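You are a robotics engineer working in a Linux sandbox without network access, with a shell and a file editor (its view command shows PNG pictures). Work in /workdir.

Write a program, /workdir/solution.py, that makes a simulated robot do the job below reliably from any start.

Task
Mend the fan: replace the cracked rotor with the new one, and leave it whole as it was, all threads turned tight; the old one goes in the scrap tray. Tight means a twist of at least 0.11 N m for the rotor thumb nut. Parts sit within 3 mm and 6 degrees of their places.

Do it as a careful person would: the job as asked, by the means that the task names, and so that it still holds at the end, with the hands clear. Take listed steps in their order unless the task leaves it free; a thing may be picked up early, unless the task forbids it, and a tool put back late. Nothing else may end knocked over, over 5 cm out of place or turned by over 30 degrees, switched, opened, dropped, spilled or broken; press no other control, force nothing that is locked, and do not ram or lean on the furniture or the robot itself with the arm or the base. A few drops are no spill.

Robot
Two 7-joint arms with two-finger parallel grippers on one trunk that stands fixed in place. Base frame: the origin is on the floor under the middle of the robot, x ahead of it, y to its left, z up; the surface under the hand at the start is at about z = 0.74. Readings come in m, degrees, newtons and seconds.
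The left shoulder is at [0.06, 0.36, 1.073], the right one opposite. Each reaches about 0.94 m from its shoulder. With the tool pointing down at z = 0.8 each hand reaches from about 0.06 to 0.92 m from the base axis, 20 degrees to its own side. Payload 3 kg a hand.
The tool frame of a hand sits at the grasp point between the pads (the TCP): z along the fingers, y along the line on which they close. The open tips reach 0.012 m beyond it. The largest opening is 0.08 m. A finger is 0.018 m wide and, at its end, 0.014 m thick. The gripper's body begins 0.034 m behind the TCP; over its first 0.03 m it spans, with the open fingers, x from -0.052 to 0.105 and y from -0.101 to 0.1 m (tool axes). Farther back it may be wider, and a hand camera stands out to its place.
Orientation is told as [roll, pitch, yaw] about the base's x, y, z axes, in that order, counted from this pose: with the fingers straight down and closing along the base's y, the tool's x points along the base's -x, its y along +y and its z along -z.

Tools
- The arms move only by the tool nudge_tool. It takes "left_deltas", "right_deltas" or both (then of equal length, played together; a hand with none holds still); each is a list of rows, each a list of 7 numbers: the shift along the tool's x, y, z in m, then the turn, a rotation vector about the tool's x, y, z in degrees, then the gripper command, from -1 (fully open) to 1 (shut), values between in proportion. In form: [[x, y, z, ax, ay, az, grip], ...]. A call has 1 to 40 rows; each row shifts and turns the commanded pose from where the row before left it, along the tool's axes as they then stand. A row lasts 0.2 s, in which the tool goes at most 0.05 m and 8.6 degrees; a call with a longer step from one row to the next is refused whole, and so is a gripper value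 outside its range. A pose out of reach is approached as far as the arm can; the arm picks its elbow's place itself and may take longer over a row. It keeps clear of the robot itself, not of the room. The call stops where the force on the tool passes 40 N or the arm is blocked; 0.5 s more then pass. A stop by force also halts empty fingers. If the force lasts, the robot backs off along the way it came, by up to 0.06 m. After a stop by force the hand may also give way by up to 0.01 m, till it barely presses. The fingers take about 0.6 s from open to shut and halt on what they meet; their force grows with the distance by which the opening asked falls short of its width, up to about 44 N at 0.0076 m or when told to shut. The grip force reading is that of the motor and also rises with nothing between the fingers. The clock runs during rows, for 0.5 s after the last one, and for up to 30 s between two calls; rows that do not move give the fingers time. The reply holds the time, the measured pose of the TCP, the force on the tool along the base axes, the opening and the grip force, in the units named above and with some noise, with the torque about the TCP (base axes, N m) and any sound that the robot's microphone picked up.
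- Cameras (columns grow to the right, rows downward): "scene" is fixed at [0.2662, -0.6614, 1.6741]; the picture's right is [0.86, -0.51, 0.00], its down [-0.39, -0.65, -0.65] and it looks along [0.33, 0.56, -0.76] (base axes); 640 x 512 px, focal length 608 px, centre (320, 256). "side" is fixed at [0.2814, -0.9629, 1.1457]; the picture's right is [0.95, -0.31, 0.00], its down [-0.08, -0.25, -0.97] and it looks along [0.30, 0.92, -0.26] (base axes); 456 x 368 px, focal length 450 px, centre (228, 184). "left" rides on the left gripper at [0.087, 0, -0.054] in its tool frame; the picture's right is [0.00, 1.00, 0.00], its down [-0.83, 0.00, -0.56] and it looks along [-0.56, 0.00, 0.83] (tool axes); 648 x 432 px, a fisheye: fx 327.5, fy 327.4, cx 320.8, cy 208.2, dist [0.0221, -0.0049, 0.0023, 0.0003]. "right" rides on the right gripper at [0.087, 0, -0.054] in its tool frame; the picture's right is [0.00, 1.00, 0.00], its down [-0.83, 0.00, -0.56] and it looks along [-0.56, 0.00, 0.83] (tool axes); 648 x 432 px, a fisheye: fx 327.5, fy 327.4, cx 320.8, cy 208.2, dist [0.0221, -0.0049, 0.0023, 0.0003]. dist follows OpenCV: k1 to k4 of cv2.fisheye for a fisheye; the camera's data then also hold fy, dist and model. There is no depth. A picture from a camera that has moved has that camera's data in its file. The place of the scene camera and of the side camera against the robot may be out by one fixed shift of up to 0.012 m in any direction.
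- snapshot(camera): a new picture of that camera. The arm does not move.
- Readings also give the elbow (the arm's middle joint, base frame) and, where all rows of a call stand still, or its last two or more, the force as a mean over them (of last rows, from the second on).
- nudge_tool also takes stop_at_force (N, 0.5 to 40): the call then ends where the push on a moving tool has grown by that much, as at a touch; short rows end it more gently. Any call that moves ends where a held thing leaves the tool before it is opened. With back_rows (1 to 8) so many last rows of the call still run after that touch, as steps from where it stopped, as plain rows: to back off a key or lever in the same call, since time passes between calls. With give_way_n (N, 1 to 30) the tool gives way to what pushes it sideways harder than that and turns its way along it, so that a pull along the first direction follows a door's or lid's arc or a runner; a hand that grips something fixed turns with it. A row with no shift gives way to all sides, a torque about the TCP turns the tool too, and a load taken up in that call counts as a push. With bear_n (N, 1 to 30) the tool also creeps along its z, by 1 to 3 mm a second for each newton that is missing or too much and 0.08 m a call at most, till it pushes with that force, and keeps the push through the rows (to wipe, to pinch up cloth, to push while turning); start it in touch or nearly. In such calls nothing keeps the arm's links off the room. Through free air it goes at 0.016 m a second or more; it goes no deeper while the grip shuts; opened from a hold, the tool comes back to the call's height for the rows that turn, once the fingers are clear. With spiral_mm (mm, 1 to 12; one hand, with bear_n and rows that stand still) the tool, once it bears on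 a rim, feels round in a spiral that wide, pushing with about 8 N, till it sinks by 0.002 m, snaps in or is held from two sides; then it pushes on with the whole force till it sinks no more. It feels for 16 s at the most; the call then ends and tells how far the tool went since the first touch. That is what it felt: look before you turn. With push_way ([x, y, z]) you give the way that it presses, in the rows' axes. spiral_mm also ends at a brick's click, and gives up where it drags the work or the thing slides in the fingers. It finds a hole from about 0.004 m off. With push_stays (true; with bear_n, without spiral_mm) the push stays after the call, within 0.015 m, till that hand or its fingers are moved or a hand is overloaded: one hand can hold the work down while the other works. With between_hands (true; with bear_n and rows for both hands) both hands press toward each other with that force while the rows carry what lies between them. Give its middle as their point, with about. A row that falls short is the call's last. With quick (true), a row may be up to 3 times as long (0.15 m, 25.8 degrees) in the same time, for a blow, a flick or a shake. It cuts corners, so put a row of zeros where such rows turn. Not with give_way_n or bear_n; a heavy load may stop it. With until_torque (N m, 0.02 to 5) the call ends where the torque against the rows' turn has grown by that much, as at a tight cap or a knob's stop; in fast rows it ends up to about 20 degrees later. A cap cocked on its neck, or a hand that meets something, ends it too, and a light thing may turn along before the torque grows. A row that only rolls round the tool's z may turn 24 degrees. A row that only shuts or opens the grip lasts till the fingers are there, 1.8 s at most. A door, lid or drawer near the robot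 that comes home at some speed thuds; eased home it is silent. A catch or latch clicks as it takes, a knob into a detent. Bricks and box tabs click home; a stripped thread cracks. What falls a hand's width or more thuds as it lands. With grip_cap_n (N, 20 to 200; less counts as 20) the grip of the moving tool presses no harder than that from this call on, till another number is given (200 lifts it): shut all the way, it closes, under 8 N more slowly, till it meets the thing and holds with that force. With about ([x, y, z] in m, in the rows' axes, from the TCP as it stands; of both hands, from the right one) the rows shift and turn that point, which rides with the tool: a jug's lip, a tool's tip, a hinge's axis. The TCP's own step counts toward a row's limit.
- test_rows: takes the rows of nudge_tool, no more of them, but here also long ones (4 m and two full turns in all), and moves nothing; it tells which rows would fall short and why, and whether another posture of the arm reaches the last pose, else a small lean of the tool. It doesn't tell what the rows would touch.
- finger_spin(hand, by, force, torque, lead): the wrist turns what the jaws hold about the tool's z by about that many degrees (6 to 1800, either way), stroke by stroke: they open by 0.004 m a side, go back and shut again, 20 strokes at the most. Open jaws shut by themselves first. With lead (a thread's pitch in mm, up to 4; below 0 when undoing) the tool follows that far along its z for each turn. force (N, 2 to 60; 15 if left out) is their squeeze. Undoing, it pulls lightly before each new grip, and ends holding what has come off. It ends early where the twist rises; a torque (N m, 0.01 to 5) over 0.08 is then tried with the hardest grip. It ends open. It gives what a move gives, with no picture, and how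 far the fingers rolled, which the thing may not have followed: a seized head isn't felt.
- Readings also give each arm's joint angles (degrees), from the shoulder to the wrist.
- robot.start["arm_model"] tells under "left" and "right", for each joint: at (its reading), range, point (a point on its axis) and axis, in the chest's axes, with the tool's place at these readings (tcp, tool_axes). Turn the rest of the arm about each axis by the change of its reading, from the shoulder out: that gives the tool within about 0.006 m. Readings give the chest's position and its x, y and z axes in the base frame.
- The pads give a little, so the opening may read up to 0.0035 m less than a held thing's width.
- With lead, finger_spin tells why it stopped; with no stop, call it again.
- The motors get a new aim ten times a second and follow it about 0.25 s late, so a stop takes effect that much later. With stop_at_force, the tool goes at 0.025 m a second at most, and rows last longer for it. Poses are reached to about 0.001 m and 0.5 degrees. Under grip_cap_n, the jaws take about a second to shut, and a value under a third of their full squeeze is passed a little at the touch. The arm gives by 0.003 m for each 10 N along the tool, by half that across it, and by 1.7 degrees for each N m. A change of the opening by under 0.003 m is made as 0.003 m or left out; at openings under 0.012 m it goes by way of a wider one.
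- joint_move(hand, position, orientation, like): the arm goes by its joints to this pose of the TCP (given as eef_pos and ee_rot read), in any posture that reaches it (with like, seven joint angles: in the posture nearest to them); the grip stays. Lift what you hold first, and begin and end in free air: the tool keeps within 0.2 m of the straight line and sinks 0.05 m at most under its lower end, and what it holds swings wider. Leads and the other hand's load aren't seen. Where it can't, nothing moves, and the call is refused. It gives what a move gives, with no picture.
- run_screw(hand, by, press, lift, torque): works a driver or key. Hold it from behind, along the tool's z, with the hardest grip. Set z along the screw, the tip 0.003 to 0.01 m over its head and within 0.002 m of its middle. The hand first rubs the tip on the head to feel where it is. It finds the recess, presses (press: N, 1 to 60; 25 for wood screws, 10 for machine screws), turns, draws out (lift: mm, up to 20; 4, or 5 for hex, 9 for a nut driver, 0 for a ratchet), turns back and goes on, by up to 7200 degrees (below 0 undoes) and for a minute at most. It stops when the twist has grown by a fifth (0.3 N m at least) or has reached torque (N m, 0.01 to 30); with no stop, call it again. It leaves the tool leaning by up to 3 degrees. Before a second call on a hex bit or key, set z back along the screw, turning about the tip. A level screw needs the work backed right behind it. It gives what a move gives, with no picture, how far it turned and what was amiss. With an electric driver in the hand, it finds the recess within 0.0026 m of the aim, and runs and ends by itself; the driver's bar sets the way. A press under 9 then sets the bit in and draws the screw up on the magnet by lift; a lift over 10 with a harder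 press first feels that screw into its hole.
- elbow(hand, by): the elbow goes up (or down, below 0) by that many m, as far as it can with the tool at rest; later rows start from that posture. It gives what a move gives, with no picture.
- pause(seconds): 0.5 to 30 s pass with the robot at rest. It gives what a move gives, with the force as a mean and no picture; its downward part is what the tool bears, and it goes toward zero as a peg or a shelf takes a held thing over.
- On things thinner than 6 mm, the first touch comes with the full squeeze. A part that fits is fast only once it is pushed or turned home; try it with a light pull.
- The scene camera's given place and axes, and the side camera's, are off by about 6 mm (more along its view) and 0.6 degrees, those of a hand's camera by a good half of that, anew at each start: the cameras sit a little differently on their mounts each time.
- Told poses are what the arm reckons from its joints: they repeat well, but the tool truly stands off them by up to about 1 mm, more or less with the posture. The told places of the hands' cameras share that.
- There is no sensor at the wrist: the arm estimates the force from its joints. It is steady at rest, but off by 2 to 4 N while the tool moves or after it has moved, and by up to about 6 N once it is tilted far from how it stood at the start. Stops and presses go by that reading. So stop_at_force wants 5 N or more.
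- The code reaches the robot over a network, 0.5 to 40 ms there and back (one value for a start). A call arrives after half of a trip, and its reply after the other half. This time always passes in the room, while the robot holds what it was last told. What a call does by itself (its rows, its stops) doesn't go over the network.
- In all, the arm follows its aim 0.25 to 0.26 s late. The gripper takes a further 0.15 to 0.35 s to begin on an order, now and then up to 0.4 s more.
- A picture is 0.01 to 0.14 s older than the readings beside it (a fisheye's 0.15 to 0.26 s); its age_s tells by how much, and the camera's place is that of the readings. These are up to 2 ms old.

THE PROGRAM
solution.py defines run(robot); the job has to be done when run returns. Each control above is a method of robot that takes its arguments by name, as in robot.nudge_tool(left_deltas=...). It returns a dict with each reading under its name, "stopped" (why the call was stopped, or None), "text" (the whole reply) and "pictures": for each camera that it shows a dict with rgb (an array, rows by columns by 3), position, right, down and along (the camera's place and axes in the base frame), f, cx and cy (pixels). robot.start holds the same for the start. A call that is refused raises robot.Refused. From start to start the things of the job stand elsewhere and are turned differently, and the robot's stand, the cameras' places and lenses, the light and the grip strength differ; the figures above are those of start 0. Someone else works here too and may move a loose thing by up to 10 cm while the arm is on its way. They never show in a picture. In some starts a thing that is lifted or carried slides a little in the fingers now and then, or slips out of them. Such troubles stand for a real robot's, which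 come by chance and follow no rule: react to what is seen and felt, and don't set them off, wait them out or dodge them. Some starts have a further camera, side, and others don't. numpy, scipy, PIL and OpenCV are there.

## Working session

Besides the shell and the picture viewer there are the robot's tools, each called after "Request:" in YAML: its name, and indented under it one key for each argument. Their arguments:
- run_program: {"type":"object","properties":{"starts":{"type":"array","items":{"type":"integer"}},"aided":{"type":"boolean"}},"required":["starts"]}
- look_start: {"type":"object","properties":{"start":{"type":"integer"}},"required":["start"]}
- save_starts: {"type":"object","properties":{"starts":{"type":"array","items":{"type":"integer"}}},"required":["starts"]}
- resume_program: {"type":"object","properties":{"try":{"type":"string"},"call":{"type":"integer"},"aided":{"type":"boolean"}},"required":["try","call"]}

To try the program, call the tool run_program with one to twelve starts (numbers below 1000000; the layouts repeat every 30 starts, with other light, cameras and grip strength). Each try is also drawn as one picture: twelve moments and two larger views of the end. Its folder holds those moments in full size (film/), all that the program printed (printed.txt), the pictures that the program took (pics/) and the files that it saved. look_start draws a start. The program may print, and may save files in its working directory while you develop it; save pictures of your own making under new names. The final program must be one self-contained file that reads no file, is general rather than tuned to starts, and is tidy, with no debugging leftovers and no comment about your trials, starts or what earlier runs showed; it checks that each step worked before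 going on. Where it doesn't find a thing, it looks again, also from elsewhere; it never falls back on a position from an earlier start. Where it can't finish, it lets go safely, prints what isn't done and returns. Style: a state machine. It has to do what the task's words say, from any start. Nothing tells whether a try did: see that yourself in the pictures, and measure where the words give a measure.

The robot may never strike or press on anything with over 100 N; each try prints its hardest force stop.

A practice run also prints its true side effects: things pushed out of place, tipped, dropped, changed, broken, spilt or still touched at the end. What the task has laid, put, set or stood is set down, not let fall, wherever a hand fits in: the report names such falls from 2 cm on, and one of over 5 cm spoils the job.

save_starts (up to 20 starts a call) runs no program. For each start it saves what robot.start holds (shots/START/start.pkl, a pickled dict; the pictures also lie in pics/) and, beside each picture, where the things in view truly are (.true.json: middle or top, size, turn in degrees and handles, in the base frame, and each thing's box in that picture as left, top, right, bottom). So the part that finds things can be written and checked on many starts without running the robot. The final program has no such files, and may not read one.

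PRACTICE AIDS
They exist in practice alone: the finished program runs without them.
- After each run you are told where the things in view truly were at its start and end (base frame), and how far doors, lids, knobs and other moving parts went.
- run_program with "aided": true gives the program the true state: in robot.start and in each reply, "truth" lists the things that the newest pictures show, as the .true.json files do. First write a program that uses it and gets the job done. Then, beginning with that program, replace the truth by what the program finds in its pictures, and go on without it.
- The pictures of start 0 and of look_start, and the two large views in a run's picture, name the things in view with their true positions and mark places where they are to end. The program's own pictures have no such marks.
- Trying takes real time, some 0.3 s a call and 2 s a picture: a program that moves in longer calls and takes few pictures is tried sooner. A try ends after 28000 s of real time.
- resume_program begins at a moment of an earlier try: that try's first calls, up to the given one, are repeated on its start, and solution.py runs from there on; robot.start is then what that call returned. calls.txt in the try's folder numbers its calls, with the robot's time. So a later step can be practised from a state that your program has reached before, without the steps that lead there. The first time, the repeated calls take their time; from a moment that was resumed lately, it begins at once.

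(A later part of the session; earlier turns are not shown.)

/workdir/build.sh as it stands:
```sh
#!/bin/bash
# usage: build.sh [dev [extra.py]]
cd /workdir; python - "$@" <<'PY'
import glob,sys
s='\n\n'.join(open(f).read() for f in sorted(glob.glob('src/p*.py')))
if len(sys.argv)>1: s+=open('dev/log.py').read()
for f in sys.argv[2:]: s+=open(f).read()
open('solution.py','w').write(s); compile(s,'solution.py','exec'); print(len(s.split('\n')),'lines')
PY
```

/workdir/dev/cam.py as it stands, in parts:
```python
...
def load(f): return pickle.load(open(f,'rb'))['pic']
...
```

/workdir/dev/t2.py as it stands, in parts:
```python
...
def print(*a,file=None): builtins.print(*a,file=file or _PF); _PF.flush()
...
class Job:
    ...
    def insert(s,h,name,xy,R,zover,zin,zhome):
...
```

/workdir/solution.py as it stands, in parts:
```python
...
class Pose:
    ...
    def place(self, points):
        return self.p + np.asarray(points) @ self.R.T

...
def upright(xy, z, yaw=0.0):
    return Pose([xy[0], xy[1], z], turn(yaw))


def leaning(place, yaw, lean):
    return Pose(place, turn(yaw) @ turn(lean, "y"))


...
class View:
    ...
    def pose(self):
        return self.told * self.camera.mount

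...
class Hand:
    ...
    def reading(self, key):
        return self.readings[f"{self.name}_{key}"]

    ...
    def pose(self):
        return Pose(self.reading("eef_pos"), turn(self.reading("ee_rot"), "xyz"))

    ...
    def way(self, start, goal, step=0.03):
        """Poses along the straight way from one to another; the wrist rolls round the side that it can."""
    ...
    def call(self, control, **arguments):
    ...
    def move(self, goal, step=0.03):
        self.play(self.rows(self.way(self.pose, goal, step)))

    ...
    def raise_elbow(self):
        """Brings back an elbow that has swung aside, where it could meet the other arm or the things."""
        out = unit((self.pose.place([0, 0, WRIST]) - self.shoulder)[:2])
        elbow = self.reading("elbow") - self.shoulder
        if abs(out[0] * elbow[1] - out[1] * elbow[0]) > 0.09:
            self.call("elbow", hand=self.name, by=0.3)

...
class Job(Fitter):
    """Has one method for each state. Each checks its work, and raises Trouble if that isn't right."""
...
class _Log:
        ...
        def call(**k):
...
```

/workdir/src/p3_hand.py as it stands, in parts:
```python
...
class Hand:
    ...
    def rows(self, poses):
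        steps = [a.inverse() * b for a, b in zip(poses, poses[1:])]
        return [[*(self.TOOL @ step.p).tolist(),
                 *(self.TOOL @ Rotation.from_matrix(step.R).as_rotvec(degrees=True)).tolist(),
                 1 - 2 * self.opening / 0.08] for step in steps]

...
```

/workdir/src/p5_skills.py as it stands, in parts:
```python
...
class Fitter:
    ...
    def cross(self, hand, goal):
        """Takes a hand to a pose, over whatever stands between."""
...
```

View /workdir/runs/020_start17/film/04_107s.png

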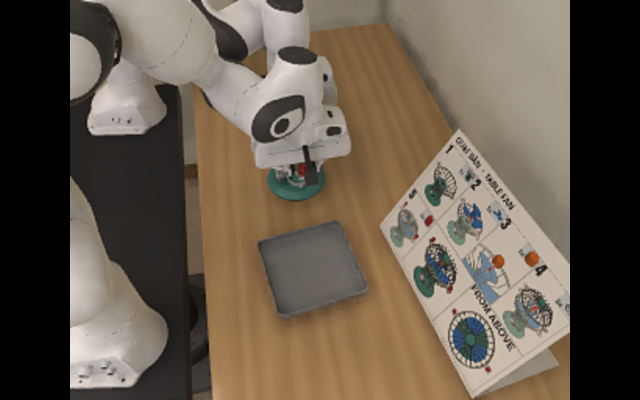

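```bash
cd /workdir && for r in 017_start23 017_start7 018_start17; do echo $r; grep -B4 leant runs/$r/log.txt | cut -c1-200; done; ls runs; head -c 600 runs/017_start7/log.jsonl
```

```text
017_start23
266 nudge right=(1, [0.0001, -0.0001, 0.03, 0.0, 0.0, -0.05], 1.0)
    t 700.5 r [0.4501, -0.1785, 0.9606] [0.0, 0.0, 89.8] F [-0.3, 0.2, -0.2] Mz 0.07 w 0.0174 29.3
267 nudge right=(2, [-0.0599, -0.0001, 0.0151, 0.0, 0.0, -0.05], 1.0)
    t 703.7 r [0.4508, -0.1185, 0.9445] [-0.1, 0.1, 90.3] F [0.0, -0.8, 0.6] Mz 0.07 w 0.0174 28.7
    ! the right forearm leant on something, up to 7 N
# snap clip over pin
268 snaps camer=right
269 nudge right=(2, [-0.0005, 0.0002, 0.0199, 0.0, 0.0, 0.0], 1.0)
    t 705.5 r [0.4501, -0.1186, 0.9245] [-0.1, 0.1, 90.3] F [-1.4, -0.6, -0.3] Mz 0.04 w 0.0174 29.6
    ! the right forearm leant on something, up to 6 N
017_start7
254 nudge right=(5, [-0.0001, -0.0001, -0.1839, 0.0, 0.0, 0.0], 1.0)
    t 719.3 r [0.31, -0.5295, 0.9904] [0.1, 0.0, -0.1] F [1.5, -0.1, 0.1] Mz -0.11 w 0.0171 38.8
255 nudge right=(12, [-0.2589, 0.1437, 0.0001, -0.0215, 0.021, -90.025], 1.0)
    t 722.8 r [0.4205, -0.224, 0.9908] [0.1, 0.4, 89.1] F [0.7, 0.2, 0.0] Mz 0.05 w 0.0171 38.9
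    ! the right forearm leant on something, up to 20 N
    ! stopped in row 12 (right hand): the arm was blocked (forearm on the other arm); the commanded pose is now the measured one
256 nudge right=(1, [-0.0037, -0.0011, 0.0308, 0.1031, -0.3992, -0.9003], 1.0)
    t 723.9 r [0.4206, -0.2197, 0.9609] [-0.2, -0.3, 90.3] F [1.4, 0.0, 0.7] Mz 0.03 w 0.0171 39.1
    ! the right forearm leant on something, up to 6 N
018_start17
425 nudge right=(1, [0.0001, -0.0, 0.0302, -0.0, -0.025, 0.0], 1.0)
    t 844.3 r [0.4535, -0.1767, 0.9598] [0.1, 0.1, 89.9] F [-0.1, -0.7, 0.4] Mz -0.01 w 0.0172 42.2
426 nudge right=(2, [-0.06, -0.0001, 0.0149, 0.025, -0.025, -0.025], 1.0)
    t 847.7 r [0.4535, -0.1162, 0.9446] [0.0, 0.1, 89.9] F [-1.4, -0.2, 0.2] Mz -0.17 w 0.0172 42.0
    ! the right forearm leant on something, up to 8 N
003_start0
004_start0
005_start0
006_start0
007_start0
008_start0
009_start0
010_start0
011_start0
012_start0
013_start0
014_start0
015_start1
015_start28
016_start10
016_start13
016_start2
016_start23
016_start29
016_start7
017_start10
017_start13
017_start2
017_start23
017_start29
017_start7
018_start17
018_start4
018_start9
019_start0
020_start17
{"stopped": null, "time_s": 0.0, "left_eef_pos": [0.5117, 0.1539, 1.1207], "left_ee_rot": [-0.2, -0.1, -0.2], "left_wrist_force": [0.0, -0.1, 0.1], "left_moment": [0.02, 0.0, 0.03], "left_gripper_width": 0.0801, "left_finger_force": 0.1, "left_joint angles": [18.0, -10.9, 6.1, 123.4, 1.4, 67.3, 23.3], "left_elbow": [0.077, 0.3449, 1.399], "right_eef_pos": [0.5972, -0.3244, 1.1182], "right_ee_rot": [0.1, 0.0, 0.0], "right_wrist_force": [0.0, 0.1, 0.1], "right_moment": [-0.01, 0.01, 0.0], "right_gripper_width": 0.0801, "right_finger_force": 0.0, "right_joint angles": [2.2, -3.5, 1.5, 115.6, 0.2,
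```

```bash
cd /workdir && cat > dev/arms.py <<'E'
import numpy as np, json, pickle, glob, re, sys
from scipy.spatial.transform import Rotation as Ro
S=pickle.load(open('/workdir/shots/17/start.pkl','rb'))
def fk(h,q):
    m=S['arm_model'][h]; P=np.array(m['point'],float); A=np.array(m['axis'],float); A/=np.linalg.norm(A,axis=1)[:,None]
    tcp=np.array(m['tcp'],float); T=np.array(m['tool_axes'],float)
    for i in range(7):
        R=Ro.from_rotvec(A[i]*np.radians(q[i]-m['at'][i])).as_matrix(); c=P[i].copy()
        P[i+1:]=(P[i+1:]-c)@R.T+c; A[i+1:]=A[i+1:]@R.T; tcp=R@(tcp-c)+c; T=T@R.T
    o=np.array([0,0,1.073]); return P+o,A,tcp+o,T
def seg(a,b,r,n=8): return [(*p,r) for p in np.linspace(a,b,n)]
def balls(h,q):
    P,A,tcp,T=fk(h,q); W=P[4]; f=A[4]*np.sign(A[4]@(W-P[3])); side=A[5]*np.sign(np.cross([0,0,1],f)@A[5])  # to the left
    z=T[2]; out={}
    out['fore']=seg(W-0.384*f,W-0.22*f,0.058)
    out['lobe']=seg(W-0.2*f-0.07*side,W-0.075*side,0.045)+seg(W-0.075*side,W-0.04*side,0.056,3)
    out['l6']=seg(W-0.03*side,W+0.01*side,0.05,3)
    j7=tcp-0.207*z; out['l7']=seg(j7-0.045*z,j7+0.1*z,0.046)
    out['hand']=seg(tcp-0.07*z-0.075*T[1],tcp-0.07*z+0.075*T[1],0.032)
    out['elbow']=seg(P[3]-0.06*side,P[3]+0.06*side,0.06,4)
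    return {k:np.array(v) for k,v in out.items()}
def dist(ql,qr):
    L,R=balls('left',ql),balls('right',qr); best=(9,)
    for a,u in L.items():
        for b,v in R.items():
            d=(np.linalg.norm(u[:,None,:3]-v[None,:,:3],axis=-1)-u[:,None,3]-v[None,:,3]).min()
            best=min(best,(d,a,b))
    return best
if __name__=='__main__':
    for run in sys.argv[1:]:
        q={}; rows=[]
        for l in open(run+'/log.jsonl'):
            d=json.loads(l)
            for h in('left','right'):
                if h+'_joint angles' in d: q[h]=d[h+'_joint angles']; q[h[0]]=d[h+'_eef_pos']
            if d['call']!='snapshot': rows.append((dist(q['left'],q['right']),d['n'],q['l'],q['r']))
        rows.sort(key=lambda r:r[0][0])
        print(run,' | '.join(f"{r[1]}: {r[0][0]*1e3:.0f} {r[0][1]}/{r[0][2]}" for r in rows[:7]),rows[0][2:])
E
python dev/arms.py runs/017* runs/018* runs/020*
```

```text
runs/017_start10 40: 24 l7/l7 | 37: 25 l7/l7 | 39: 25 l7/l7 | 319: 25 l7/l7 | 273: 25 l7/l7 | 282: 25 l7/l7 | 42: 25 l7/l7 ([0.4601, 0.0492, 0.9416], [0.4601, -0.0674, 0.9034])
runs/017_start13 314: 23 l7/l7 | 313: 23 l7/l7 | 317: 23 l7/l7 | 304: 23 l7/l7 | 309: 23 l7/l7 | 308: 23 l7/l7 | 307: 23 l7/l7 ([0.5799, 0.1155, 0.9048], [0.5619, 0.0007, 0.9416])
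runs/017_start2 320: 23 l7/l7 | 328: 23 l7/l7 | 327: 24 l7/l7 | 330: 24 l7/l7 | 321: 24 l7/l7 | 322: 24 l7/l7 | 324: 24 l7/l7 ([0.548, 0.0598, 0.9052], [0.5115, -0.0504, 0.9419])
runs/017_start23 275: 23 l7/l7 | 274: 24 l7/l7 | 276: 24 l7/l7 | 269: 24 l7/l7 | 267: 24 l7/l7 | 39: 24 l7/l7 | 278: 24 l7/l7 ([0.4592, -0.0031, 0.941], [0.4517, -0.1184, 0.9038])
runs/017_start29 322: 15 lobe/l7 | 320: 17 lobe/l7 | 319: 17 lobe/l7 | 305: 17 lobe/l7 | 314: 17 lobe/l7 | 309: 17 lobe/l7 | 310: 18 lobe/l7 ([0.692, 0.1137, 0.9902], [0.6611, 0.0012, 0.9421])
runs/017_start7 302: 23 l7/l7 | 42: 24 l7/l7 | 309: 24 l7/l7 | 304: 24 l7/l7 | 306: 24 l7/l7 | 314: 24 l7/l7 | 305: 24 l7/l7 ([0.498, 0.0606, 0.9248], [0.4607, -0.0481, 0.9419])
runs/018_start17 59: 24 l7/l7 | 55: 25 l7/l7 | 58: 25 l7/l7 | 56: 25 l7/l7 | 52: 25 l7/l7 | 426: 25 l7/l7 | 427: 25 l7/l7 ([0.4608, -0.0016, 0.9416], [0.4602, -0.1175, 0.9349])
runs/018_start4 51: 26 l7/l7 | 54: 26 l7/l7 | 59: 26 l7/l7 | 52: 26 l7/l7 | 58: 27 l7/l7 | 56: 27 l7/l7 | 55: 27 l7/l7 ([0.4606, 0.0497, 0.9414], [0.4598, -0.068, 0.94])
runs/018_start9 51: 27 l7/l7 | 54: 27 l7/l7 | 59: 27 l7/l7 | 58: 27 l7/l7 | 52: 27 l7/l7 | 56: 28 l7/l7 | 55: 28 l7/l7 ([0.4605, 0.0997, 0.9416], [0.4596, -0.0186, 0.9394])
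runs/020_start17 467: 23 l7/l7 | 472: 24 l7/l7 | 469: 24 l7/l7 | 471: 24 l7/l7 | 478: 24 l7/l7 | 126: 24 l7/l7 | 474: 25 l7/l7 ([0.4676, 0.1167, 0.9203], [0.4624, 0.0009, 0.9412])
```

```bash
cd /workdir && cat > dev/arms2.py <<'E'
import sys; sys.path.insert(0,'dev')
from arms import *
def table(ql,qr):
    L,R=balls('left',ql),balls('right',qr); o=[]
    for a,u in L.items():
        for b,v in R.items():
            o.append(((np.linalg.norm(u[:,None,:3]-v[None,:,:3],axis=-1)-u[:,None,3]-v[None,:,3]).min(),a,b))
    return ' '.join(f'{a}/{b}:{d*1e3:.0f}' for d,a,b in sorted(o)[:6])
for run,ns in (('017_start23',(266,267,269,272)),('017_start7',(254,255,256)),('018_start17',(425,426,428)),('020_start17',(83,86,123,125,127,129,405,465,467)),('017_start29',(322,320))):
    q={}
    for l in open('runs/'+run+'/log.jsonl'):
        d=json.loads(l)
        for h in('left','right'):
            if h+'_joint angles' in d: q[h]=d[h+'_joint angles']; q[h[0]]=d[h+'_eef_pos']; q[h+'e']=d[h+'_elbow']
        if d['n'] in ns: print(run,d['n'],table(q['left'],q['right']),'\n    L',q['l'],q['left'],q['lefte'],'\n    R',q['r'],q['right'],q['righte'])
E
python dev/arms2.py
```

```text
017_start23 266 lobe/l6:75 l7/l7:84 l7/l6:98 l7/hand:99 hand/l7:106 l6/l6:112 
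    L [0.4589, -0.0029, 0.9412] [20.3, 9.4, 22.1, 128.3, -5.2, 42.9, -43.7] [0.168, 0.2871, 1.3718] 
    R [0.4501, -0.1785, 0.9606] [-41.7, -25.1, 67.8, 146.8, 31.9, 48.0, -88.4] [0.0322, -0.2331, 1.372]
017_start23 267 l7/l7:24 l7/hand:42 hand/l7:44 hand/hand:52 lobe/l6:64 lobe/l7:65 
    L [0.4591, -0.0029, 0.9411] [20.3, 9.3, 22.1, 128.5, -5.2, 42.7, -43.8] [0.168, 0.2871, 1.3718] 
    R [0.4508, -0.1185, 0.9445] [53.0, -3.9, -21.4, 143.8, -2.3, 39.8, -56.8] [0.1169, -0.334, 1.393]
017_start23 269 l7/l7:24 hand/l7:39 l7/hand:49 hand/hand:53 lobe/l7:64 lobe/l6:65 
    L [0.4591, -0.003, 0.941] [20.3, 9.4, 22.1, 128.4, -5.3, 42.7, -43.7] [0.168, 0.2871, 1.3718] 
    R [0.4501, -0.1186, 0.9245] [89.2, -2.2, -57.7, 144.6, -3.3, 36.6, -56.1] [0.1298, -0.3289, 1.3899]
017_start23 272 l7/l7:25 hand/l7:38 hand/hand:58 l7/hand:60 lobe/l7:65 l6/l7:80 
    L [0.4592, -0.003, 0.941] [20.3, 9.4, 22.1, 128.4, -5.3, 42.7, -43.7] [0.169, 0.287, 1.3721] 
    R [0.4512, -0.1187, 0.9042] [129.0, -12.5, -99.5, 144.3, -21.9, 35.5, -42.9] [0.175, -0.3721, 1.379]
017_start7 254 lobe/elbow:94 lobe/fore:120 fore/elbow:161 l6/elbow:171 fore/fore:177 l6/fore:201 
    L [0.4608, -0.0494, 0.9414] [24.1, 14.7, 22.1, 121.1, -7.6, 45.4, -39.4] [0.188, 0.2691, 1.3589] 
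    R [0.31, -0.5295, 0.9904] [-83.2, -58.6, 51.6, 164.3, 45.9, 69.1, -70.0] [0.0951, -0.1109, 1.282]
017_start7 255 lobe/l6:66 l7/l7:86 l7/l6:93 l7/hand:97 l6/l6:104 lobe/l7:106 
    L [0.4609, -0.0494, 0.9417] [24.0, 14.7, 22.1, 121.2, -7.7, 45.4, -39.4] [0.188, 0.2691, 1.3589] 
    R [0.4205, -0.224, 0.9908] [-42.3, -44.8, 62.5, 151.1, 44.4, 62.5, -102.2] [-0.0361, -0.174, 1.3239]
017_start7 256 lobe/l6:70 l7/l7:84 l7/hand:94 hand/l7:103 l7/l6:104 lobe/l7:104 
    L [0.4605, -0.0495, 0.9417] [24.0, 14.7, 22.1, 121.2, -7.7, 45.4, -39.4] [0.188, 0.2691, 1.3589] 
    R [0.4206, -0.2197, 0.9609] [-34.1, -31.4, 58.1, 154.2, 35.9, 49.4, -95.7] [-0.0061, -0.2311, 1.365]
018_start17 425 lobe/l6:73 l7/l7:86 l7/l6:95 l7/hand:101 hand/l7:108 l6/l6:110 
    L [0.4612, 0.0003, 0.9415] [21.2, 9.1, 20.8, 128.7, -5.0, 42.5, -44.6] [0.1669, 0.2871, 1.373] 
    R [0.4535, -0.1767, 0.9598] [-45.3, -27.2, 71.2, 145.8, 34.7, 49.3, -90.4] [0.0309, -0.219, 1.3659]
018_start17 426 l7/l7:25 l7/hand:44 hand/l7:46 hand/hand:53 lobe/l6:64 lobe/l7:66 
    L [0.4612, 0.0003, 0.9414] [21.2, 9.0, 20.8, 128.8, -5.0, 42.4, -44.6] [0.1669, 0.2871, 1.373] 
    R [0.4535, -0.1162, 0.9446] [60.3, -3.4, -28.7, 143.0, -2.6, 40.1, -56.2] [0.1209, -0.3328, 1.3931]
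018_start17 428 l7/l7:25 l7/hand:44 hand/l7:46 hand/hand:53 lobe/l6:64 lobe/l7:66 
    L [0.4612, 0.0003, 0.9414] [21.2, 9.1, 20.8, 128.8, -5.0, 42.4, -44.6] [0.1669, 0.2871, 1.373] 
    R [0.454, -0.1164, 0.9447] [60.3, -3.4, -28.7, 143.0, -2.6, 40.1, -56.3] [0.1209, -0.3328, 1.3931]
020_start17 83 l7/l7:26 l7/hand:45 hand/l7:47 hand/hand:54 lobe/l6:70 lobe/l7:77 
    L [0.4607, -0.001, 0.9421] [-0.2, 11.7, 42.5, 128.1, -11.2, 43.7, -40.0] [0.184, 0.305, 1.3699] 
    R [0.4618, -0.1184, 0.9476] [17.4, -2.5, 13.6, 141.8, 0.8, 40.8, -59.6] [0.117, -0.3221, 1.392]
020_start17 86 l7/l7:27 hand/l7:41 hand/hand:60 l7/hand:63 lobe/l6:78 lobe/l7:78 
    L [0.461, -0.0011, 0.942] [-0.2, 11.8, 42.5, 128.1, -11.2, 43.6, -40.0] [0.184, 0.305, 1.3699] 
    R [0.4618, -0.1188, 0.9035] [17.3, 3.1, 13.4, 143.3, -1.0, 33.6, -58.8] [0.147, -0.3132, 1.3842]
020_start17 123 lobe/l7:100 lobe/l6:128 l7/l7:135 lobe/hand:140 l6/l7:141 hand/l7:151 
    L [0.4623, 0.2266, 0.9472] [-4.8, -10.6, 23.8, 150.3, 6.5, 39.3, -75.9] [0.079, 0.3279, 1.3971] 
    R [0.4614, -0.0008, 0.9416] [18.7, 9.3, 23.3, 128.6, -5.8, 42.8, -44.4] [0.1691, -0.289, 1.373]
020_start17 125 l7/l7:26 hand/l7:41 lobe/l7:47 l7/hand:55 hand/hand:56 lobe/l6:56 
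    L [0.4612, 0.1175, 0.9668] [26.0, -4.6, 5.1, 140.9, 1.0, 43.8, -59.1] [0.1079, 0.3289, 1.3949] 
    R [0.4615, -0.0007, 0.9416] [18.7, 9.3, 23.3, 128.5, -5.8, 42.8, -44.5] [0.1691, -0.289, 1.373]
020_start17 127 l7/l7:25 hand/l7:44 l7/hand:47 lobe/l7:50 hand/hand:53 lobe/l6:57 
    L [0.4602, 0.1172, 0.9481] [48.0, -2.7, -16.8, 141.8, -1.5, 41.0, -57.3] [0.1209, 0.328, 1.392] 
    R [0.4616, -0.0006, 0.9415] [18.7, 9.3, 23.3, 128.5, -5.8, 42.8, -44.5] [0.1691, -0.289, 1.373]
020_start17 129 l7/l7:25 l7/hand:39 hand/hand:59 hand/l7:62 lobe/l7:77 lobe/hand:87 
    L [0.4614, 0.1162, 0.9026] [132.2, -17.3, -103.3, 141.8, -28.0, 37.6, -38.7] [0.195, 0.3891, 1.369] 
    R [0.4617, -0.0005, 0.9415] [18.7, 9.4, 23.3, 128.4, -5.8, 42.8, -44.5] [0.1691, -0.2891, 1.372]
020_start17 405 l7/l7:27 hand/l7:46 l7/hand:47 hand/hand:55 lobe/l6:66 lobe/l7:69 
    L [0.4621, -0.001, 0.9414] [17.2, 9.6, 24.9, 128.4, -6.3, 42.6, -45.9] [0.171, 0.2891, 1.3719] 
    R [0.4558, -0.119, 0.9404] [47.4, -2.6, -16.2, 143.3, -1.0, 39.1, -55.7] [0.121, -0.328, 1.392]
020_start17 465 l7/l7:26 l7/hand:45 hand/l7:46 hand/hand:53 lobe/l7:62 lobe/l6:75 
    L [0.4693, 0.1172, 0.9404] [117.9, -11.7, -88.0, 140.4, -17.7, 41.4, -49.0] [0.161, 0.3749, 1.383] 
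    R [0.4624, 0.0008, 0.9412] [33.0, 8.8, 8.9, 128.6, -2.0, 42.0, -44.5] [0.1609, -0.279, 1.373]
020_start17 467 l7/l7:23 l7/hand:38 hand/l7:52 hand/hand:52 lobe/l7:63 lobe/l6:77 
    L [0.4676, 0.1167, 0.9203] [130.0, -11.8, -100.2, 140.9, -19.6, 38.8, -48.0] [0.173, 0.369, 1.379] 
    R [0.4624, 0.0009, 0.9412] [33.0, 8.8, 8.9, 128.6, -2.0, 41.9, -44.5] [0.1609, -0.279, 1.373]
017_start29 320 lobe/l7:17 l7/l7:26 l7/hand:41 hand/l7:43 l6/l7:45 lobe/l6:45 
    L [0.6922, 0.1137, 0.9405] [7.6, 31.3, 16.0, 95.3, -10.2, 54.7, -62.8] [0.2868, 0.307, 1.3021] 
    R [0.6611, 0.0012, 0.9421] [-6.9, 46.1, 50.1, 87.3, -38.0, 64.1, -38.7] [0.3299, -0.3289, 1.2539]
017_start29 322 lobe/l7:15 l7/l7:26 hand/l7:36 l6/l7:44 lobe/l6:51 hand/hand:59 
    L [0.692, 0.1137, 0.9902] [7.2, 27.9, 16.7, 93.0, -9.0, 60.3, -63.5] [0.2731, 0.3091, 1.3151] 
    R [0.6611, 0.0012, 0.9421] [-6.8, 46.1, 50.1, 87.2, -38.0, 64.1, -38.7] [0.3299, -0.3289, 1.2539]
```

```bash
cd /workdir && python - <<'E'
import sys; sys.path.insert(0,'dev')
from arms import *
np.set_printoptions(precision=3,suppress=True)
for h,q in (('left',[26.0, -4.6, 5.1, 140.9, 1.0, 43.8, -59.1]),('right',[18.7, 9.3, 23.3, 128.5, -5.8, 42.8, -44.5]),('right',[-42.3, -44.8, 62.5, 151.1, 44.4, 62.5, -102.2]),('left',[24.0, 14.7, 22.1, 121.2, -7.7, 45.4, -39.4])):
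    P,A,tcp,T=fk(h,q); print(h,tcp,'elbow',P[3],'W',P[4],'j6',A[5],'j5',A[4])
E
ls runs/017_start7/film runs/017_start23/film runs/018_start17/film; grep -n -m1 -A1 '^267 ' runs/017_start23/log.txt
```

```text
left [0.462 0.117 0.967] elbow [0.108 0.329 1.395] W [0.387 0.162 1.174] j6 [ 0.506  0.863 -0.005] j5 [-0.594  0.352  0.723]
right [ 0.462 -0.     0.942] elbow [ 0.169 -0.289  1.373] W [ 0.399 -0.064  1.148] j6 [-0.719  0.695 -0.005] j5 [ 0.477  0.488 -0.73 ]
right [ 0.42  -0.224  0.99 ] elbow [-0.035 -0.174  1.324] W [ 0.335 -0.202  1.198] j6 [ 0.227  0.974 -0.007] j5 [ 0.862 -0.205 -0.464]
left [ 0.461 -0.049  0.941] elbow [0.188 0.269 1.359] W [0.406 0.019 1.148] j6 [ 0.776  0.631 -0.   ] j5 [-0.449  0.552  0.702]
runs/017_start23/film:
00_0s.png
01_18s.png
02_48s.png
03_65s.png
04_92s.png
05_112s.png
06_141s.png
07_277s.png
08_396s.png
09_492s.png
10_672s.png
11_778s.png

runs/017_start7/film:
00_0s.png
01_19s.png
02_47s.png
03_67s.png
04_91s.png
05_111s.png
06_140s.png
07_284s.png
08_409s.png
09_511s.png
10_696s.png
11_804s.png

runs/018_start17/film:
00_0s.png
01_24s.png
02_50s.png
03_80s.png
04_107s.png
05_137s.png
06_170s.png
07_214s.png
08_379s.png
09_550s.png
10_766s.png
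11_931s.png
566:267 nudge right=(2, [-0.0599, -0.0001, 0.0151, 0.0, 0.0, -0.05], 1.0)
567-    t 703.7 r [0.4508, -0.1185, 0.9445] [-0.1, 0.1, 90.3] F [0.0, -0.8, 0.6] Mz 0.07 w 0.0174 28.7
```

View /workdir/runs/020_start17/film/06_180s.png

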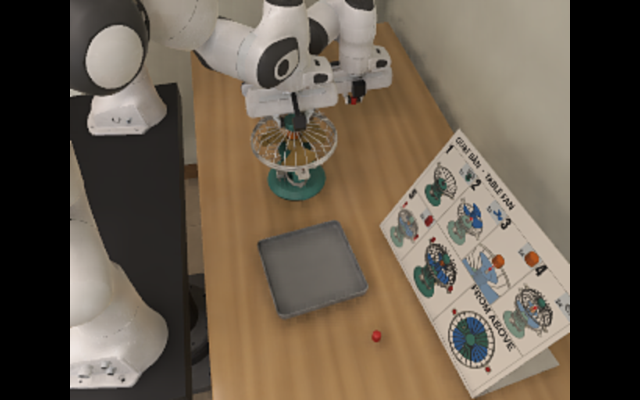

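```bash
cd /workdir && sed -i 's/side=A\[5\]\*np.sign(np.cross(\[0,0,1\],f)@A\[5\])  # to the left/side=-A[5]*np.sign(np.cross([0,0,1],f)@A[5])  # to the right/' dev/arms.py && python dev/arms2.py | grep -v '^    ' ; python dev/arms.py runs/017* runs/018* runs/020* | cut -c1-220
```

```text
017_start23 266 l7/lobe:41 l6/lobe:57 l7/l6:81 l7/l7:84 lobe/lobe:94 l7/hand:99 
017_start23 267 l7/l7:24 l7/hand:42 hand/l7:44 hand/hand:52 l7/lobe:57 l6/lobe:61 
017_start23 269 l7/l7:24 hand/l7:39 l7/hand:49 hand/hand:53 l7/lobe:59 l6/lobe:63 
017_start23 272 l7/l7:25 hand/l7:38 hand/hand:58 l7/hand:60 l7/lobe:77 hand/lobe:83 
017_start7 254 fore/elbow:161 fore/fore:177 l7/lobe:186 l6/elbow:188 elbow/elbow:211 l6/lobe:214 
017_start7 255 l7/lobe:33 l6/lobe:51 l7/l6:76 l7/l7:86 lobe/lobe:87 l7/hand:97 
017_start7 256 l7/lobe:49 l6/lobe:57 l7/l7:84 l7/l6:87 l7/hand:94 lobe/lobe:95 
018_start17 425 l7/lobe:36 l6/lobe:55 l7/l6:78 l7/l7:86 lobe/lobe:91 hand/lobe:99 
018_start17 426 l7/l7:25 l7/hand:44 hand/l7:46 hand/hand:53 l7/lobe:56 l6/lobe:61 
018_start17 428 l7/l7:25 l7/hand:44 hand/l7:46 hand/hand:53 l7/lobe:56 l6/lobe:61 
020_start17 83 l7/l7:26 l7/hand:45 l7/lobe:47 hand/l7:47 hand/hand:54 l6/lobe:60 
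020_start17 86 l7/l7:27 hand/l7:41 l7/lobe:50 hand/lobe:58 hand/hand:60 l7/hand:63 
020_start17 123 l7/l7:135 l6/lobe:145 hand/l7:151 l7/hand:153 l6/l7:157 l7/lobe:163 
020_start17 125 l7/l7:26 hand/l7:41 l7/hand:55 hand/hand:56 l6/lobe:65 l7/lobe:72 
020_start17 127 l7/l7:25 hand/l7:44 l7/hand:47 hand/hand:53 l6/lobe:64 l7/lobe:70 
020_start17 129 l7/l7:25 l7/hand:39 hand/hand:59 hand/l7:62 l7/lobe:71 l7/l6:84 
020_start17 405 l7/l7:27 hand/l7:46 l7/hand:47 hand/hand:55 l7/lobe:55 l6/lobe:61 
020_start17 465 l7/l7:26 l7/hand:45 hand/l7:46 hand/hand:53 l7/lobe:74 l6/lobe:80 
020_start17 467 l7/l7:23 l7/hand:38 hand/l7:52 hand/hand:52 l7/lobe:70 l6/lobe:79 
017_start29 320 l7/l7:26 l7/hand:41 hand/l7:43 hand/hand:50 l6/l7:58 l6/lobe:73 
017_start29 322 l7/l7:26 hand/l7:36 l6/l7:57 hand/hand:59 l7/hand:63 l6/lobe:78 
runs/017_start10 40: 24 l7/l7 | 37: 25 l7/l7 | 39: 25 l7/l7 | 319: 25 l7/l7 | 273: 25 l7/l7 | 282: 25 l7/l7 | 42: 25 l7/l7 ([0.4601, 0.0492, 0.9416], [0.4601, -0.0674, 0.9034])
runs/017_start13 314: 23 l7/l7 | 313: 23 l7/l7 | 317: 23 l7/l7 | 304: 23 l7/l7 | 309: 23 l7/l7 | 308: 23 l7/l7 | 307: 23 l7/l7 ([0.5799, 0.1155, 0.9048], [0.5619, 0.0007, 0.9416])
runs/017_start2 320: 23 l7/l7 | 328: 23 l7/l7 | 327: 24 l7/l7 | 330: 24 l7/l7 | 321: 24 l7/l7 | 322: 24 l7/l7 | 324: 24 l7/l7 ([0.548, 0.0598, 0.9052], [0.5115, -0.0504, 0.9419])
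runs/017_start23 69: 12 l7/lobe | 70: 12 l7/lobe | 67: 13 l7/lobe | 72: 13 l7/lobe | 275: 23 l7/l7 | 274: 24 l7/l7 | 276: 24 l7/l7 ([0.4601, 0.1176, 0.9031], [0.4614, -0.0008, 0.9416])
runs/017_start29 315: 24 l7/l7 | 314: 24 l7/l7 | 316: 25 l7/l7 | 317: 25 l7/l7 | 319: 25 l7/l7 | 37: 25 l7/l7 | 310: 25 l7/l7 ([0.6933, 0.113, 0.9048], [0.6611, 0.0011, 0.9422])
runs/017_start7 302: 23 l7/l7 | 42: 24 l7/l7 | 309: 24 l7/l7 | 304: 24 l7/l7 | 306: 24 l7/l7 | 314: 24 l7/l7 | 305: 24 l7/l7 ([0.498, 0.0606, 0.9248], [0.4607, -0.0481, 0.9419])
runs/018_start17 95: 14 l7/lobe | 94: 14 l7/lobe | 88: 14 l7/lobe | 91: 15 l7/lobe | 90: 15 l7/lobe | 92: 15 l7/lobe | 87: 16 l7/lobe ([0.4595, 0.1173, 0.935], [0.4614, -0.0009, 0.9415])
runs/018_start4 51: 26 l7/l7 | 54: 26 l7/l7 | 59: 26 l7/l7 | 52: 26 l7/l7 | 58: 27 l7/l7 | 56: 27 l7/l7 | 55: 27 l7/l7 ([0.4606, 0.0497, 0.9414], [0.4598, -0.068, 0.94])
runs/018_start9 51: 27 l7/l7 | 54: 27 l7/l7 | 59: 27 l7/l7 | 58: 27 l7/l7 | 52: 27 l7/l7 | 56: 28 l7/l7 | 55: 28 l7/l7 ([0.4605, 0.0997, 0.9416], [0.4596, -0.0186, 0.9394])
runs/020_start17 467: 23 l7/l7 | 472: 24 l7/l7 | 469: 24 l7/l7 | 471: 24 l7/l7 | 478: 24 l7/l7 | 126: 24 l7/l7 | 474: 25 l7/l7 ([0.4676, 0.1167, 0.9203], [0.4624, 0.0009, 0.9412])
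```

```bash
cd /workdir && cat > dev/arms3.py <<'E'
import sys; sys.path.insert(0,'dev')
from arms import *
import itertools
LE={'017_start23':(267,269),'017_start7':(255,),'018_start17':(426,),'020_start17':(125,127)}
SK={'017_start7':(256,),'020_start17':(129,)}
data=[]
for run in sorted(glob.glob('runs/01[578]*')+glob.glob('runs/020*')):
    q={}
    for l in open(run+'/log.jsonl'):
        d=json.loads(l)
        for h in('left','right'):
            if h+'_joint angles' in d: q[h]=d[h+'_joint angles']; q[h[0]]=d[h+'_eef_pos']
        if d['call']=='snapshot' or np.linalg.norm(np.subtract(q['l'],q['r']))>0.25 or d['n'] in SK.get(run[5:],()): continue
        g=[]
        for h,s in(('left',-1),('right',1)):
            P,A,tcp,T=fk(h,q[h]); W=P[4]; f=A[4]*np.sign(A[4]@(W-P[3])); inw=s*A[5]*np.sign(np.cross([0,0,1],f)@A[5]); g.append((W,inw,f,tcp,T))
        data.append((run[5:],d['n'],d['n'] in LE.get(run[5:],()),g))
print(len(data))
res=[]
for eL,eR,bL,bR in itertools.product(np.arange(0,0.14,0.02),np.arange(0,0.14,0.02),(0,0.04,0.08),(0,0.04,0.08)):
    D=np.array([np.linalg.norm((g[0][0]+eL*g[0][1]-bL*g[0][2])-(g[1][0]+eR*g[1][1]-bR*g[1][2])) for *_,g in data]); y=np.array([d[2] for d in data])
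    res.append((np.sum(D[~y]<D[y].max()),np.ptp(D[y]),eL,eR,bL,bR,D[y].max(),D[~y].min()))
for r in sorted(res)[:8]: print(np.round(r,3))
_,_,eL,eR,bL,bR,*_=sorted(res)[0]
D=np.array([np.linalg.norm((g[0][0]+eL*g[0][1]-bL*g[0][2])-(g[1][0]+eR*g[1][1]-bR*g[1][2])) for *_,g in data])
for i in np.argsort(D)[:25]: print(data[i][:3],round(D[i],4))
E
python dev/arms3.py
```

```text
571
[1.80e+01 9.00e-03 0.00e+00 0.00e+00 4.00e-02 4.00e-02 2.63e-01 2.46e-01]
[1.90e+01 1.40e-02 2.00e-02 2.00e-02 4.00e-02 4.00e-02 2.32e-01 2.10e-01]
[2.10e+01 1.30e-02 0.00e+00 2.00e-02 4.00e-02 4.00e-02 2.47e-01 2.26e-01]
[2.40e+01 1.10e-02 2.00e-02 0.00e+00 4.00e-02 4.00e-02 2.48e-01 2.30e-01]
[2.50e+01 1.90e-02 4.00e-02 4.00e-02 4.00e-02 4.00e-02 2.01e-01 1.75e-01]
[2.70e+01 1.80e-02 2.00e-02 4.00e-02 4.00e-02 4.00e-02 2.17e-01 1.91e-01]
[2.80e+01 1.60e-02 4.00e-02 2.00e-02 4.00e-02 4.00e-02 2.17e-01 1.95e-01]
[3.20e+01 1.80e-02 0.00e+00 4.00e-02 4.00e-02 4.00e-02 2.33e-01 2.07e-01]
('018_start17', 424, False) 0.2459
('017_start7', 255, True) 0.2542
('017_start7', 316, False) 0.2592
('020_start17', 463, False) 0.2604
('020_start17', 402, False) 0.2605
('017_start7', 314, False) 0.2607
('020_start17', 126, False) 0.2607
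('017_start7', 300, False) 0.2608
('020_start17', 127, True) 0.2609
('020_start17', 125, True) 0.2613
('017_start7', 40, False) 0.2616
('018_start17', 52, False) 0.2619
('017_start7', 39, False) 0.2619
('017_start7', 37, False) 0.262
('017_start23', 267, True) 0.2623
('018_start17', 429, False) 0.2624
('017_start23', 269, True) 0.2624
('017_start7', 302, False) 0.2625
('018_start17', 425, False) 0.2626
('017_start7', 261, False) 0.2627
('017_start23', 37, False) 0.2627
('018_start17', 51, False) 0.2627
('018_start17', 427, False) 0.2627
('018_start17', 426, True) 0.2628
('017_start7', 42, False) 0.2628
```

```bash
cd /workdir && cat > dev/x_arms.py <<'E'

def _run(robot):
    j=Job(robot); R,L=j.hands
    def note(rep): return ' '.join(l for l in rep['text'].split('\n') if 'leant' in l or 'stopped' in l or 'reach' in l)[:150]
    for holder,worker in ((R,L),(L,R)):
        for lean in (0,-12):
            for h in (holder,worker): h.move(upright((0.46,0.3*h.side),1.02)); h.raise_elbow()
            holder.move(leaning([0.46,0,0.96],-90*holder.side,lean)); holder.raise_elbow()
            worker.move(upright((0.46,0.23*worker.side),0.966,-90*worker.side)); worker.raise_elbow()
            for d in (0.18,0.16,0.14,0.13,0.12,0.11,0.10,0.09,0.08):
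                t=worker.readings['time_s']
                rep=worker.call('nudge_tool',**{worker.name+'_deltas':worker.rows(worker.way(worker.pose,upright((0.46,d*worker.side),0.966,-90*worker.side),0.005))})
                print(holder.name,lean,d,round(rep['time_s']-t,1),worker.pose.p.round(3),worker.reading('joint angles')[:5],worker.reading('elbow'),note(rep))
                if rep['stopped']: break
            print('   holder',holder.reading('joint angles'),holder.reading('elbow'))
            worker.move(upright((0.46,0.3*worker.side),1.02,-90*worker.side))
E
./build.sh dev dev/x_arms.py && python - <<'E'
import sys; sys.path.insert(0,'/workdir/dev')
exec(open('/workdir/solution.py').read().split('import json as _json')[0])
print(leaning([0,0,0],90,-12).place([0,0,0.2]), leaning([0,0,0],-90,-12).place([0,0,0.2]))
E
```

```text
1513 lines
[-9.23313385e-18 -4.15823382e-02  1.95629520e-01] [-9.23313385e-18  4.15823382e-02  1.95629520e-01]
```

Request:
run_program:
  starts: [29]
  aided: true

```text
start 29: the program ran to its end; ended at 111 s after 59 calls; force stops 0; side effects: none; picture: runs/021_start29/film.png
truly, at the start (base frame, m): new rotor middle [0.853, 0.271, 0.757], turned -3.0 degrees; fan guard middle [0.66, 0.0, 0.912], turned -90.0 degrees; rotor thumb nut middle [0.66, 0.0, 0.904], turned -90.0 degrees; guard clip middle [0.66, 0.118, 0.897], turned -90.0 degrees; guard clip middle [0.66, -0.118, 0.897], turned -90.0 degrees; cracked rotor middle [0.66, -0.006, 0.877], turned -90.0 degrees; tfan scrap top [0.654, -0.298, 0.744], turned -95.0 degrees; scrap tray middle [0.654, -0.298, 0.751], turned -95.0 degrees
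truly, at the end (base frame, m): new rotor middle [0.853, 0.271, 0.757], turned -3.0 degrees; fan guard middle [0.66, 0.0, 0.912], turned -90.0 degrees; rotor thumb nut middle [0.66, 0.0, 0.904], turned -90.0 degrees; guard clip middle [0.66, 0.118, 0.897], turned -90.0 degrees; guard clip middle [0.66, -0.118, 0.897], turned -90.0 degrees; cracked rotor middle [0.66, -0.006, 0.877], turned -90.0 degrees; tfan scrap top [0.654, -0.298, 0.744], turned -95.0 degrees; table fan middle [0.66, 0.0, 0.823], turned -90.0 degrees; scrap tray middle [0.654, -0.298, 0.751], turned -95.0 degrees
2 0.966] [108.2, -9.3, -74.4, 138.5, -12.5] [0.145, 0.3631, 1.3881] 
right -12 0.08 1.6 [0.462 0.085 0.965] [119.0, -17.4, -84.6, 137.2, -22.9] [0.174, 0.3961, 1.3769] 
   holder [27.2, 3.6, 12.7, 134.9, 17.5, 33.9, -64.0] [0.1411, -0.298, 1.383]
left 0 0.18 2.5 [ 0.459 -0.18   0.965] [23.3, -9.7, 1.0, 146.9, 0.1] [0.085, -0.348, 1.398] 
left 0 0.16 1.5 [ 0.46  -0.16   0.967] [24.3, -8.2, 2.3, 145.1, 0.3] [0.0919, -0.342, 1.3981] 
left 0 0.14 1.3 [ 0.46  -0.14   0.966] [25.2, -6.4, 3.5, 143.1, 1.0] [0.0998, -0.336, 1.396] 
left 0 0.13 1.4 [ 0.46  -0.13   0.965] [41.7, -5.9, -11.8, 142.6, -2.0] [0.1069, -0.3409, 1.3958] 
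left 0 0.12 2.1 [ 0.46  -0.121  0.966] [79.5, -7.9, -48.9, 141.7, -8.0] [0.123, -0.3609, 1.3931] 
left 0 0.11 1.7 [ 0.46  -0.11   0.966] [101.4, -11.7, -69.4, 140.1, -15.8] [0.1428, -0.3792, 1.3878] 
left 0 0.1 1.2 [ 0.46  -0.102  0.966] [110.4, -15.2, -77.5, 139.2, -20.8] [0.158, -0.394, 1.383] 
left 0 0.09 1.0 [ 0.461 -0.099  0.965] [112.5, -16.1, -79.4, 138.7, -21.6] [0.163, -0.3968, 1.381] right hand out of reach, approached as far as the arm can: row 2 (row 2: the arm would meet the other arm; short by 0.003 m and 0.0 degrees)
left 0 0.08 0.7 [ 0.461 -0.099  0.965] [112.4, -16.1, -79.4, 138.7, -21.6] [0.163, -0.3968, 1.381] right hand out of reach, approached as far as the arm can: row 1 (row 1: the arm would meet the other arm; short by 0.005 m and 0.0 degrees)
   holder [40.6, 6.3, 0.8, 128.6, 1.2, 44.6, -49.2] [0.1481, 0.2831, 1.3782]
left -12 0.18 2.7 [ 0.46  -0.179  0.966] [66.8, -12.8, -42.9, 146.4, -13.0] [0.107, -0.3919, 1.3949] 
left -12 0.16 1.3 [ 0.46  -0.16   0.967] [68.3, -11.1, -42.2, 145.0, -10.4] [0.1112, -0.3811, 1.3949] 
left -12 0.14 1.5 [ 0.46  -0.14   0.966] [69.7, -8.7, -41.2, 143.3, -8.0] [0.1159, -0.3661, 1.395] 
left -12 0.13 1.1 [ 0.46  -0.13   0.967] [70.3, -7.7, -40.6, 142.4, -7.0] [0.1172, -0.3598, 1.395] 
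left -12 0.12 1.1 [ 0.46  -0.12   0.965] [70.7, -6.7, -39.9, 141.8, -6.5] [0.119, -0.3528, 1.394] 
left -12 0.11 1.2 [ 0.46  -0.11   0.966] [71.4, -5.2, -39.4, 140.2, -4.8] [0.121, -0.3439, 1.3928] 
left -12 0.1 1.4 [ 0.46  -0.1    0.966] [89.8, -6.4, -56.8, 139.8, -8.1] [0.1291, -0.3512, 1.3919] 
left -12 0.09 1.7 [ 0.46  -0.091  0.966] [111.6, -11.5, -77.9, 138.3, -15.2] [0.1519, -0.3729, 1.3861] 
left -12 0.08 1.4 [ 0.462 -0.084  0.965] [118.8, -16.5, -84.4, 137.3, -21.6] [0.171, -0.3919, 1.3779] 
   holder [43.3, 3.4, -3.3, 134.9, 19.0, 34.5, -64.9] [0.137, 0.294, 1.384]
calls 59 pics 0 t 111.3 cpu 0
```

```bash
cd /workdir && cut -c1-230 runs/021_start29/printed.txt | head -22
```

```text
right 0 0.18 2.7 [0.46  0.18  0.966] [23.0, -9.6, 1.3, 146.7, 0.3] [0.0862, 0.347, 1.3979] 
right 0 0.16 1.3 [0.46  0.16  0.966] [24.0, -8.1, 2.6, 145.1, 0.5] [0.092, 0.3421, 1.397] 
right 0 0.14 1.6 [0.46  0.14  0.966] [25.0, -6.7, 3.9, 143.5, 0.6] [0.0992, 0.3361, 1.3961] 
right 0 0.13 1.2 [0.459 0.13  0.966] [33.5, -6.0, -3.5, 142.6, -0.6] [0.104, 0.337, 1.396] 
right 0 0.12 1.9 [0.461 0.119 0.966] [69.1, -6.3, -38.2, 141.4, -5.7] [0.1179, 0.35, 1.394] 
right 0 0.11 1.5 [0.459 0.111 0.966] [93.0, -8.8, -61.1, 140.6, -11.1] [0.1329, 0.365, 1.391] 
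right 0 0.1 1.6 [0.461 0.102 0.966] [107.6, -12.7, -74.9, 139.2, -16.6] [0.151, 0.382, 1.3859] 
right 0 0.09 0.7 [0.461 0.101 0.966] [108.1, -12.5, -75.4, 139.1, -16.2] [0.1512, 0.3809, 1.386] left hand out of reach, approached as far as the arm can: row 1 (row 1: the arm would meet the other arm; short by 0.003 m and 0.0 de
right 0 0.08 0.7 [0.461 0.101 0.966] [108.1, -12.5, -75.4, 139.1, -16.2] [0.1512, 0.3809, 1.386] left hand out of reach, approached as far as the arm can: row 1 (row 1: the arm would meet the other arm; short by 0.004 m and 0.0 de
   holder [24.9, 6.9, 16.9, 128.0, -2.6, 45.2, -46.3] [0.1561, -0.289, 1.3772]
right -12 0.18 2.7 [0.459 0.18  0.966] [59.2, -11.8, -35.3, 146.6, -10.2] [0.1018, 0.3832, 1.396] 
right -12 0.16 1.3 [0.46  0.16  0.966] [60.4, -9.8, -34.1, 145.0, -8.3] [0.107, 0.3711, 1.396] 
right -12 0.14 1.6 [0.461 0.14  0.966] [61.8, -7.8, -33.2, 143.2, -5.8] [0.1119, 0.359, 1.395] 
right -12 0.13 0.9 [0.46  0.13  0.966] [62.2, -6.9, -32.6, 142.5, -5.0] [0.1139, 0.353, 1.3951] 
right -12 0.12 1.1 [0.46  0.12  0.966] [62.7, -6.1, -31.7, 141.9, -5.1] [0.1152, 0.3481, 1.395] 
right -12 0.11 1.1 [0.46  0.11  0.967] [63.2, -4.9, -31.2, 140.5, -4.0] [0.118, 0.3408, 1.394] 
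right -12 0.1 1.6 [0.46  0.1   0.966] [87.1, -5.6, -54.2, 139.5, -6.2] [0.128, 0.346, 1.392] 
right -12 0.09 1.9 [0.46  0.092 0.966] [108.2, -9.3, -74.4, 138.5, -12.5] [0.145, 0.3631, 1.3881] 
right -12 0.08 1.6 [0.462 0.085 0.965] [119.0, -17.4, -84.6, 137.2, -22.9] [0.174, 0.3961, 1.3769] 
   holder [27.2, 3.6, 12.7, 134.9, 17.5, 33.9, -64.0] [0.1411, -0.298, 1.383]
left 0 0.18 2.5 [ 0.459 -0.18   0.965] [23.3, -9.7, 1.0, 146.9, 0.1] [0.085, -0.348, 1.398] 
left 0 0.16 1.5 [ 0.46  -0.16   0.967] [24.3, -8.2, 2.3, 145.1, 0.3] [0.0919, -0.342, 1.3981] 
```

```bash
cd /workdir && for r in 018_start4 018_start9; do echo $r; grep -B9 -A2 -m1 'left the tool' runs/$r/log.txt | cut -c1-200; done; ls -la --time-style=full-iso runs/020_start17/ | head -12; ls -la --time-style=full-iso runs/020_start17/pics | sed -n '4p;$p'
```

```text
018_start4
# snap clip pulled
60 snaps camer=right
61 nudge right=(2, [0.0601, 0.0001, -0.025, 0.0, 0.0, 0.0], 1.0)
    t 76.2 r [0.4605, -0.1275, 0.9595] [0.1, 0.0, 90.1] F [-0.6, 1.2, 2.2] Mz -0.11 w 0.0173 36.1
62 nudge right=(1, [0.0, 0.0, -0.0301, 0.0, 0.0, 0.0], 1.0)
    t 77.0 r [0.4602, -0.1279, 0.9898] [0.1, 0.0, 90.1] F [0.3, -0.5, 0.9] Mz -0.02 w 0.0173 35.9
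63 nudge right=(12, [0.1295, 0.0903, 0.0, 0.0682, -0.0537, 90.0683], 1.0)
    t 79.8 r [0.2923, -0.1692, 0.9889] [0.0, -0.1, 1.0] F [0.3, 0.8, 2.1] Mz 0.07 w 0.0 28.4
    ! heard: thud
    ! stopped in row 12 (right hand): the held thing left the tool; the commanded pose is now the measured one
64 nudge right=(5, [0.0025, -0.0008, 0.1929, 0.0009, 0.1, 1.0], 1.0)
    t 82.2 r [0.289, -0.1702, 0.797] [0.1, -0.1, -0.1] F [0.3, 1.4, 3.1] Mz 0.09 w 0.0 27.6
018_start9
# snap clip pulled
60 snaps camer=right
61 nudge right=(2, [0.0599, 0.0001, -0.0251, 0.0, 0.0, 0.0], 1.0)
    t 79.1 r [0.4604, -0.0775, 0.96] [-0.2, 0.0, 90.2] F [-0.4, -0.7, -1.2] Mz -0.17 w 0.017 43.9
62 nudge right=(1, [-0.0, -0.0001, -0.03, 0.0, 0.0, 0.0], 1.0)
    t 79.8 r [0.4606, -0.0767, 0.9898] [-0.2, 0.0, 90.2] F [0.1, -2.1, -0.5] Mz 0.05 w 0.017 43.4
63 nudge right=(12, [0.2246, -0.1843, 0.0001, -0.1365, 0.1076, 90.1366], 1.0)
    t 82.9 r [0.4488, -0.4004, 0.9888] [0.0, 0.1, -0.2] F [1.2, -1.7, -0.2] Mz -0.01 w 0.0 34.0
    ! heard: thud
    ! stopped in row 12 (right hand): the held thing left the tool; the commanded pose is now the measured one
64 nudge right=(5, [-0.0014, 0.0004, 0.1928, 0.0002, -0.1, -0.2], 1.0)
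    t 84.4 r [0.4503, -0.3995, 0.796] [-0.1, 0.2, -0.1] F [-0.1, -0.8, -0.2] Mz 0.06 w 0.0 33.7
total 2596
drwxr-xr-x  4 agent agent    4096 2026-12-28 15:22:58.471653373 +0000 .
drwxr-xr-x 34 agent agent    4096 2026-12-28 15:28:06.119664618 +0000 ..
-rw-r--r--  1 agent agent   11081 1970-01-01 00:00:00.000000000 +0000 calls.txt
drwxr-xr-x  2 agent agent    4096 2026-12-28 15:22:58.427653372 +0000 film
-rw-r--r--  1 agent agent 1346321 1970-01-01 00:00:00.000000000 +0000 film.png
-rw-r--r--  1 agent agent 1090784 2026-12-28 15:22:33.248953534 +0000 log.jsonl
-rw-r--r--  1 agent agent   94815 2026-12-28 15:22:33.248953534 +0000 log.txt
drwxr-xr-x  2 agent agent   12288 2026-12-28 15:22:31.625855110 +0000 pics
-rw-r--r--  1 agent agent      53 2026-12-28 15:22:33.248953534 +0000 printed.txt
-rw-r--r--  1 agent agent   67513 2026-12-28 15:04:29.161353840 +0000 solution.py
-rw-r--r-- 1 agent agent    271 1970-01-01 00:00:00.000000000 +0000 000_left.json
-rw-r--r-- 1 agent agent 386137 1970-01-01 00:00:00.000000000 +0000 545_right.png
```

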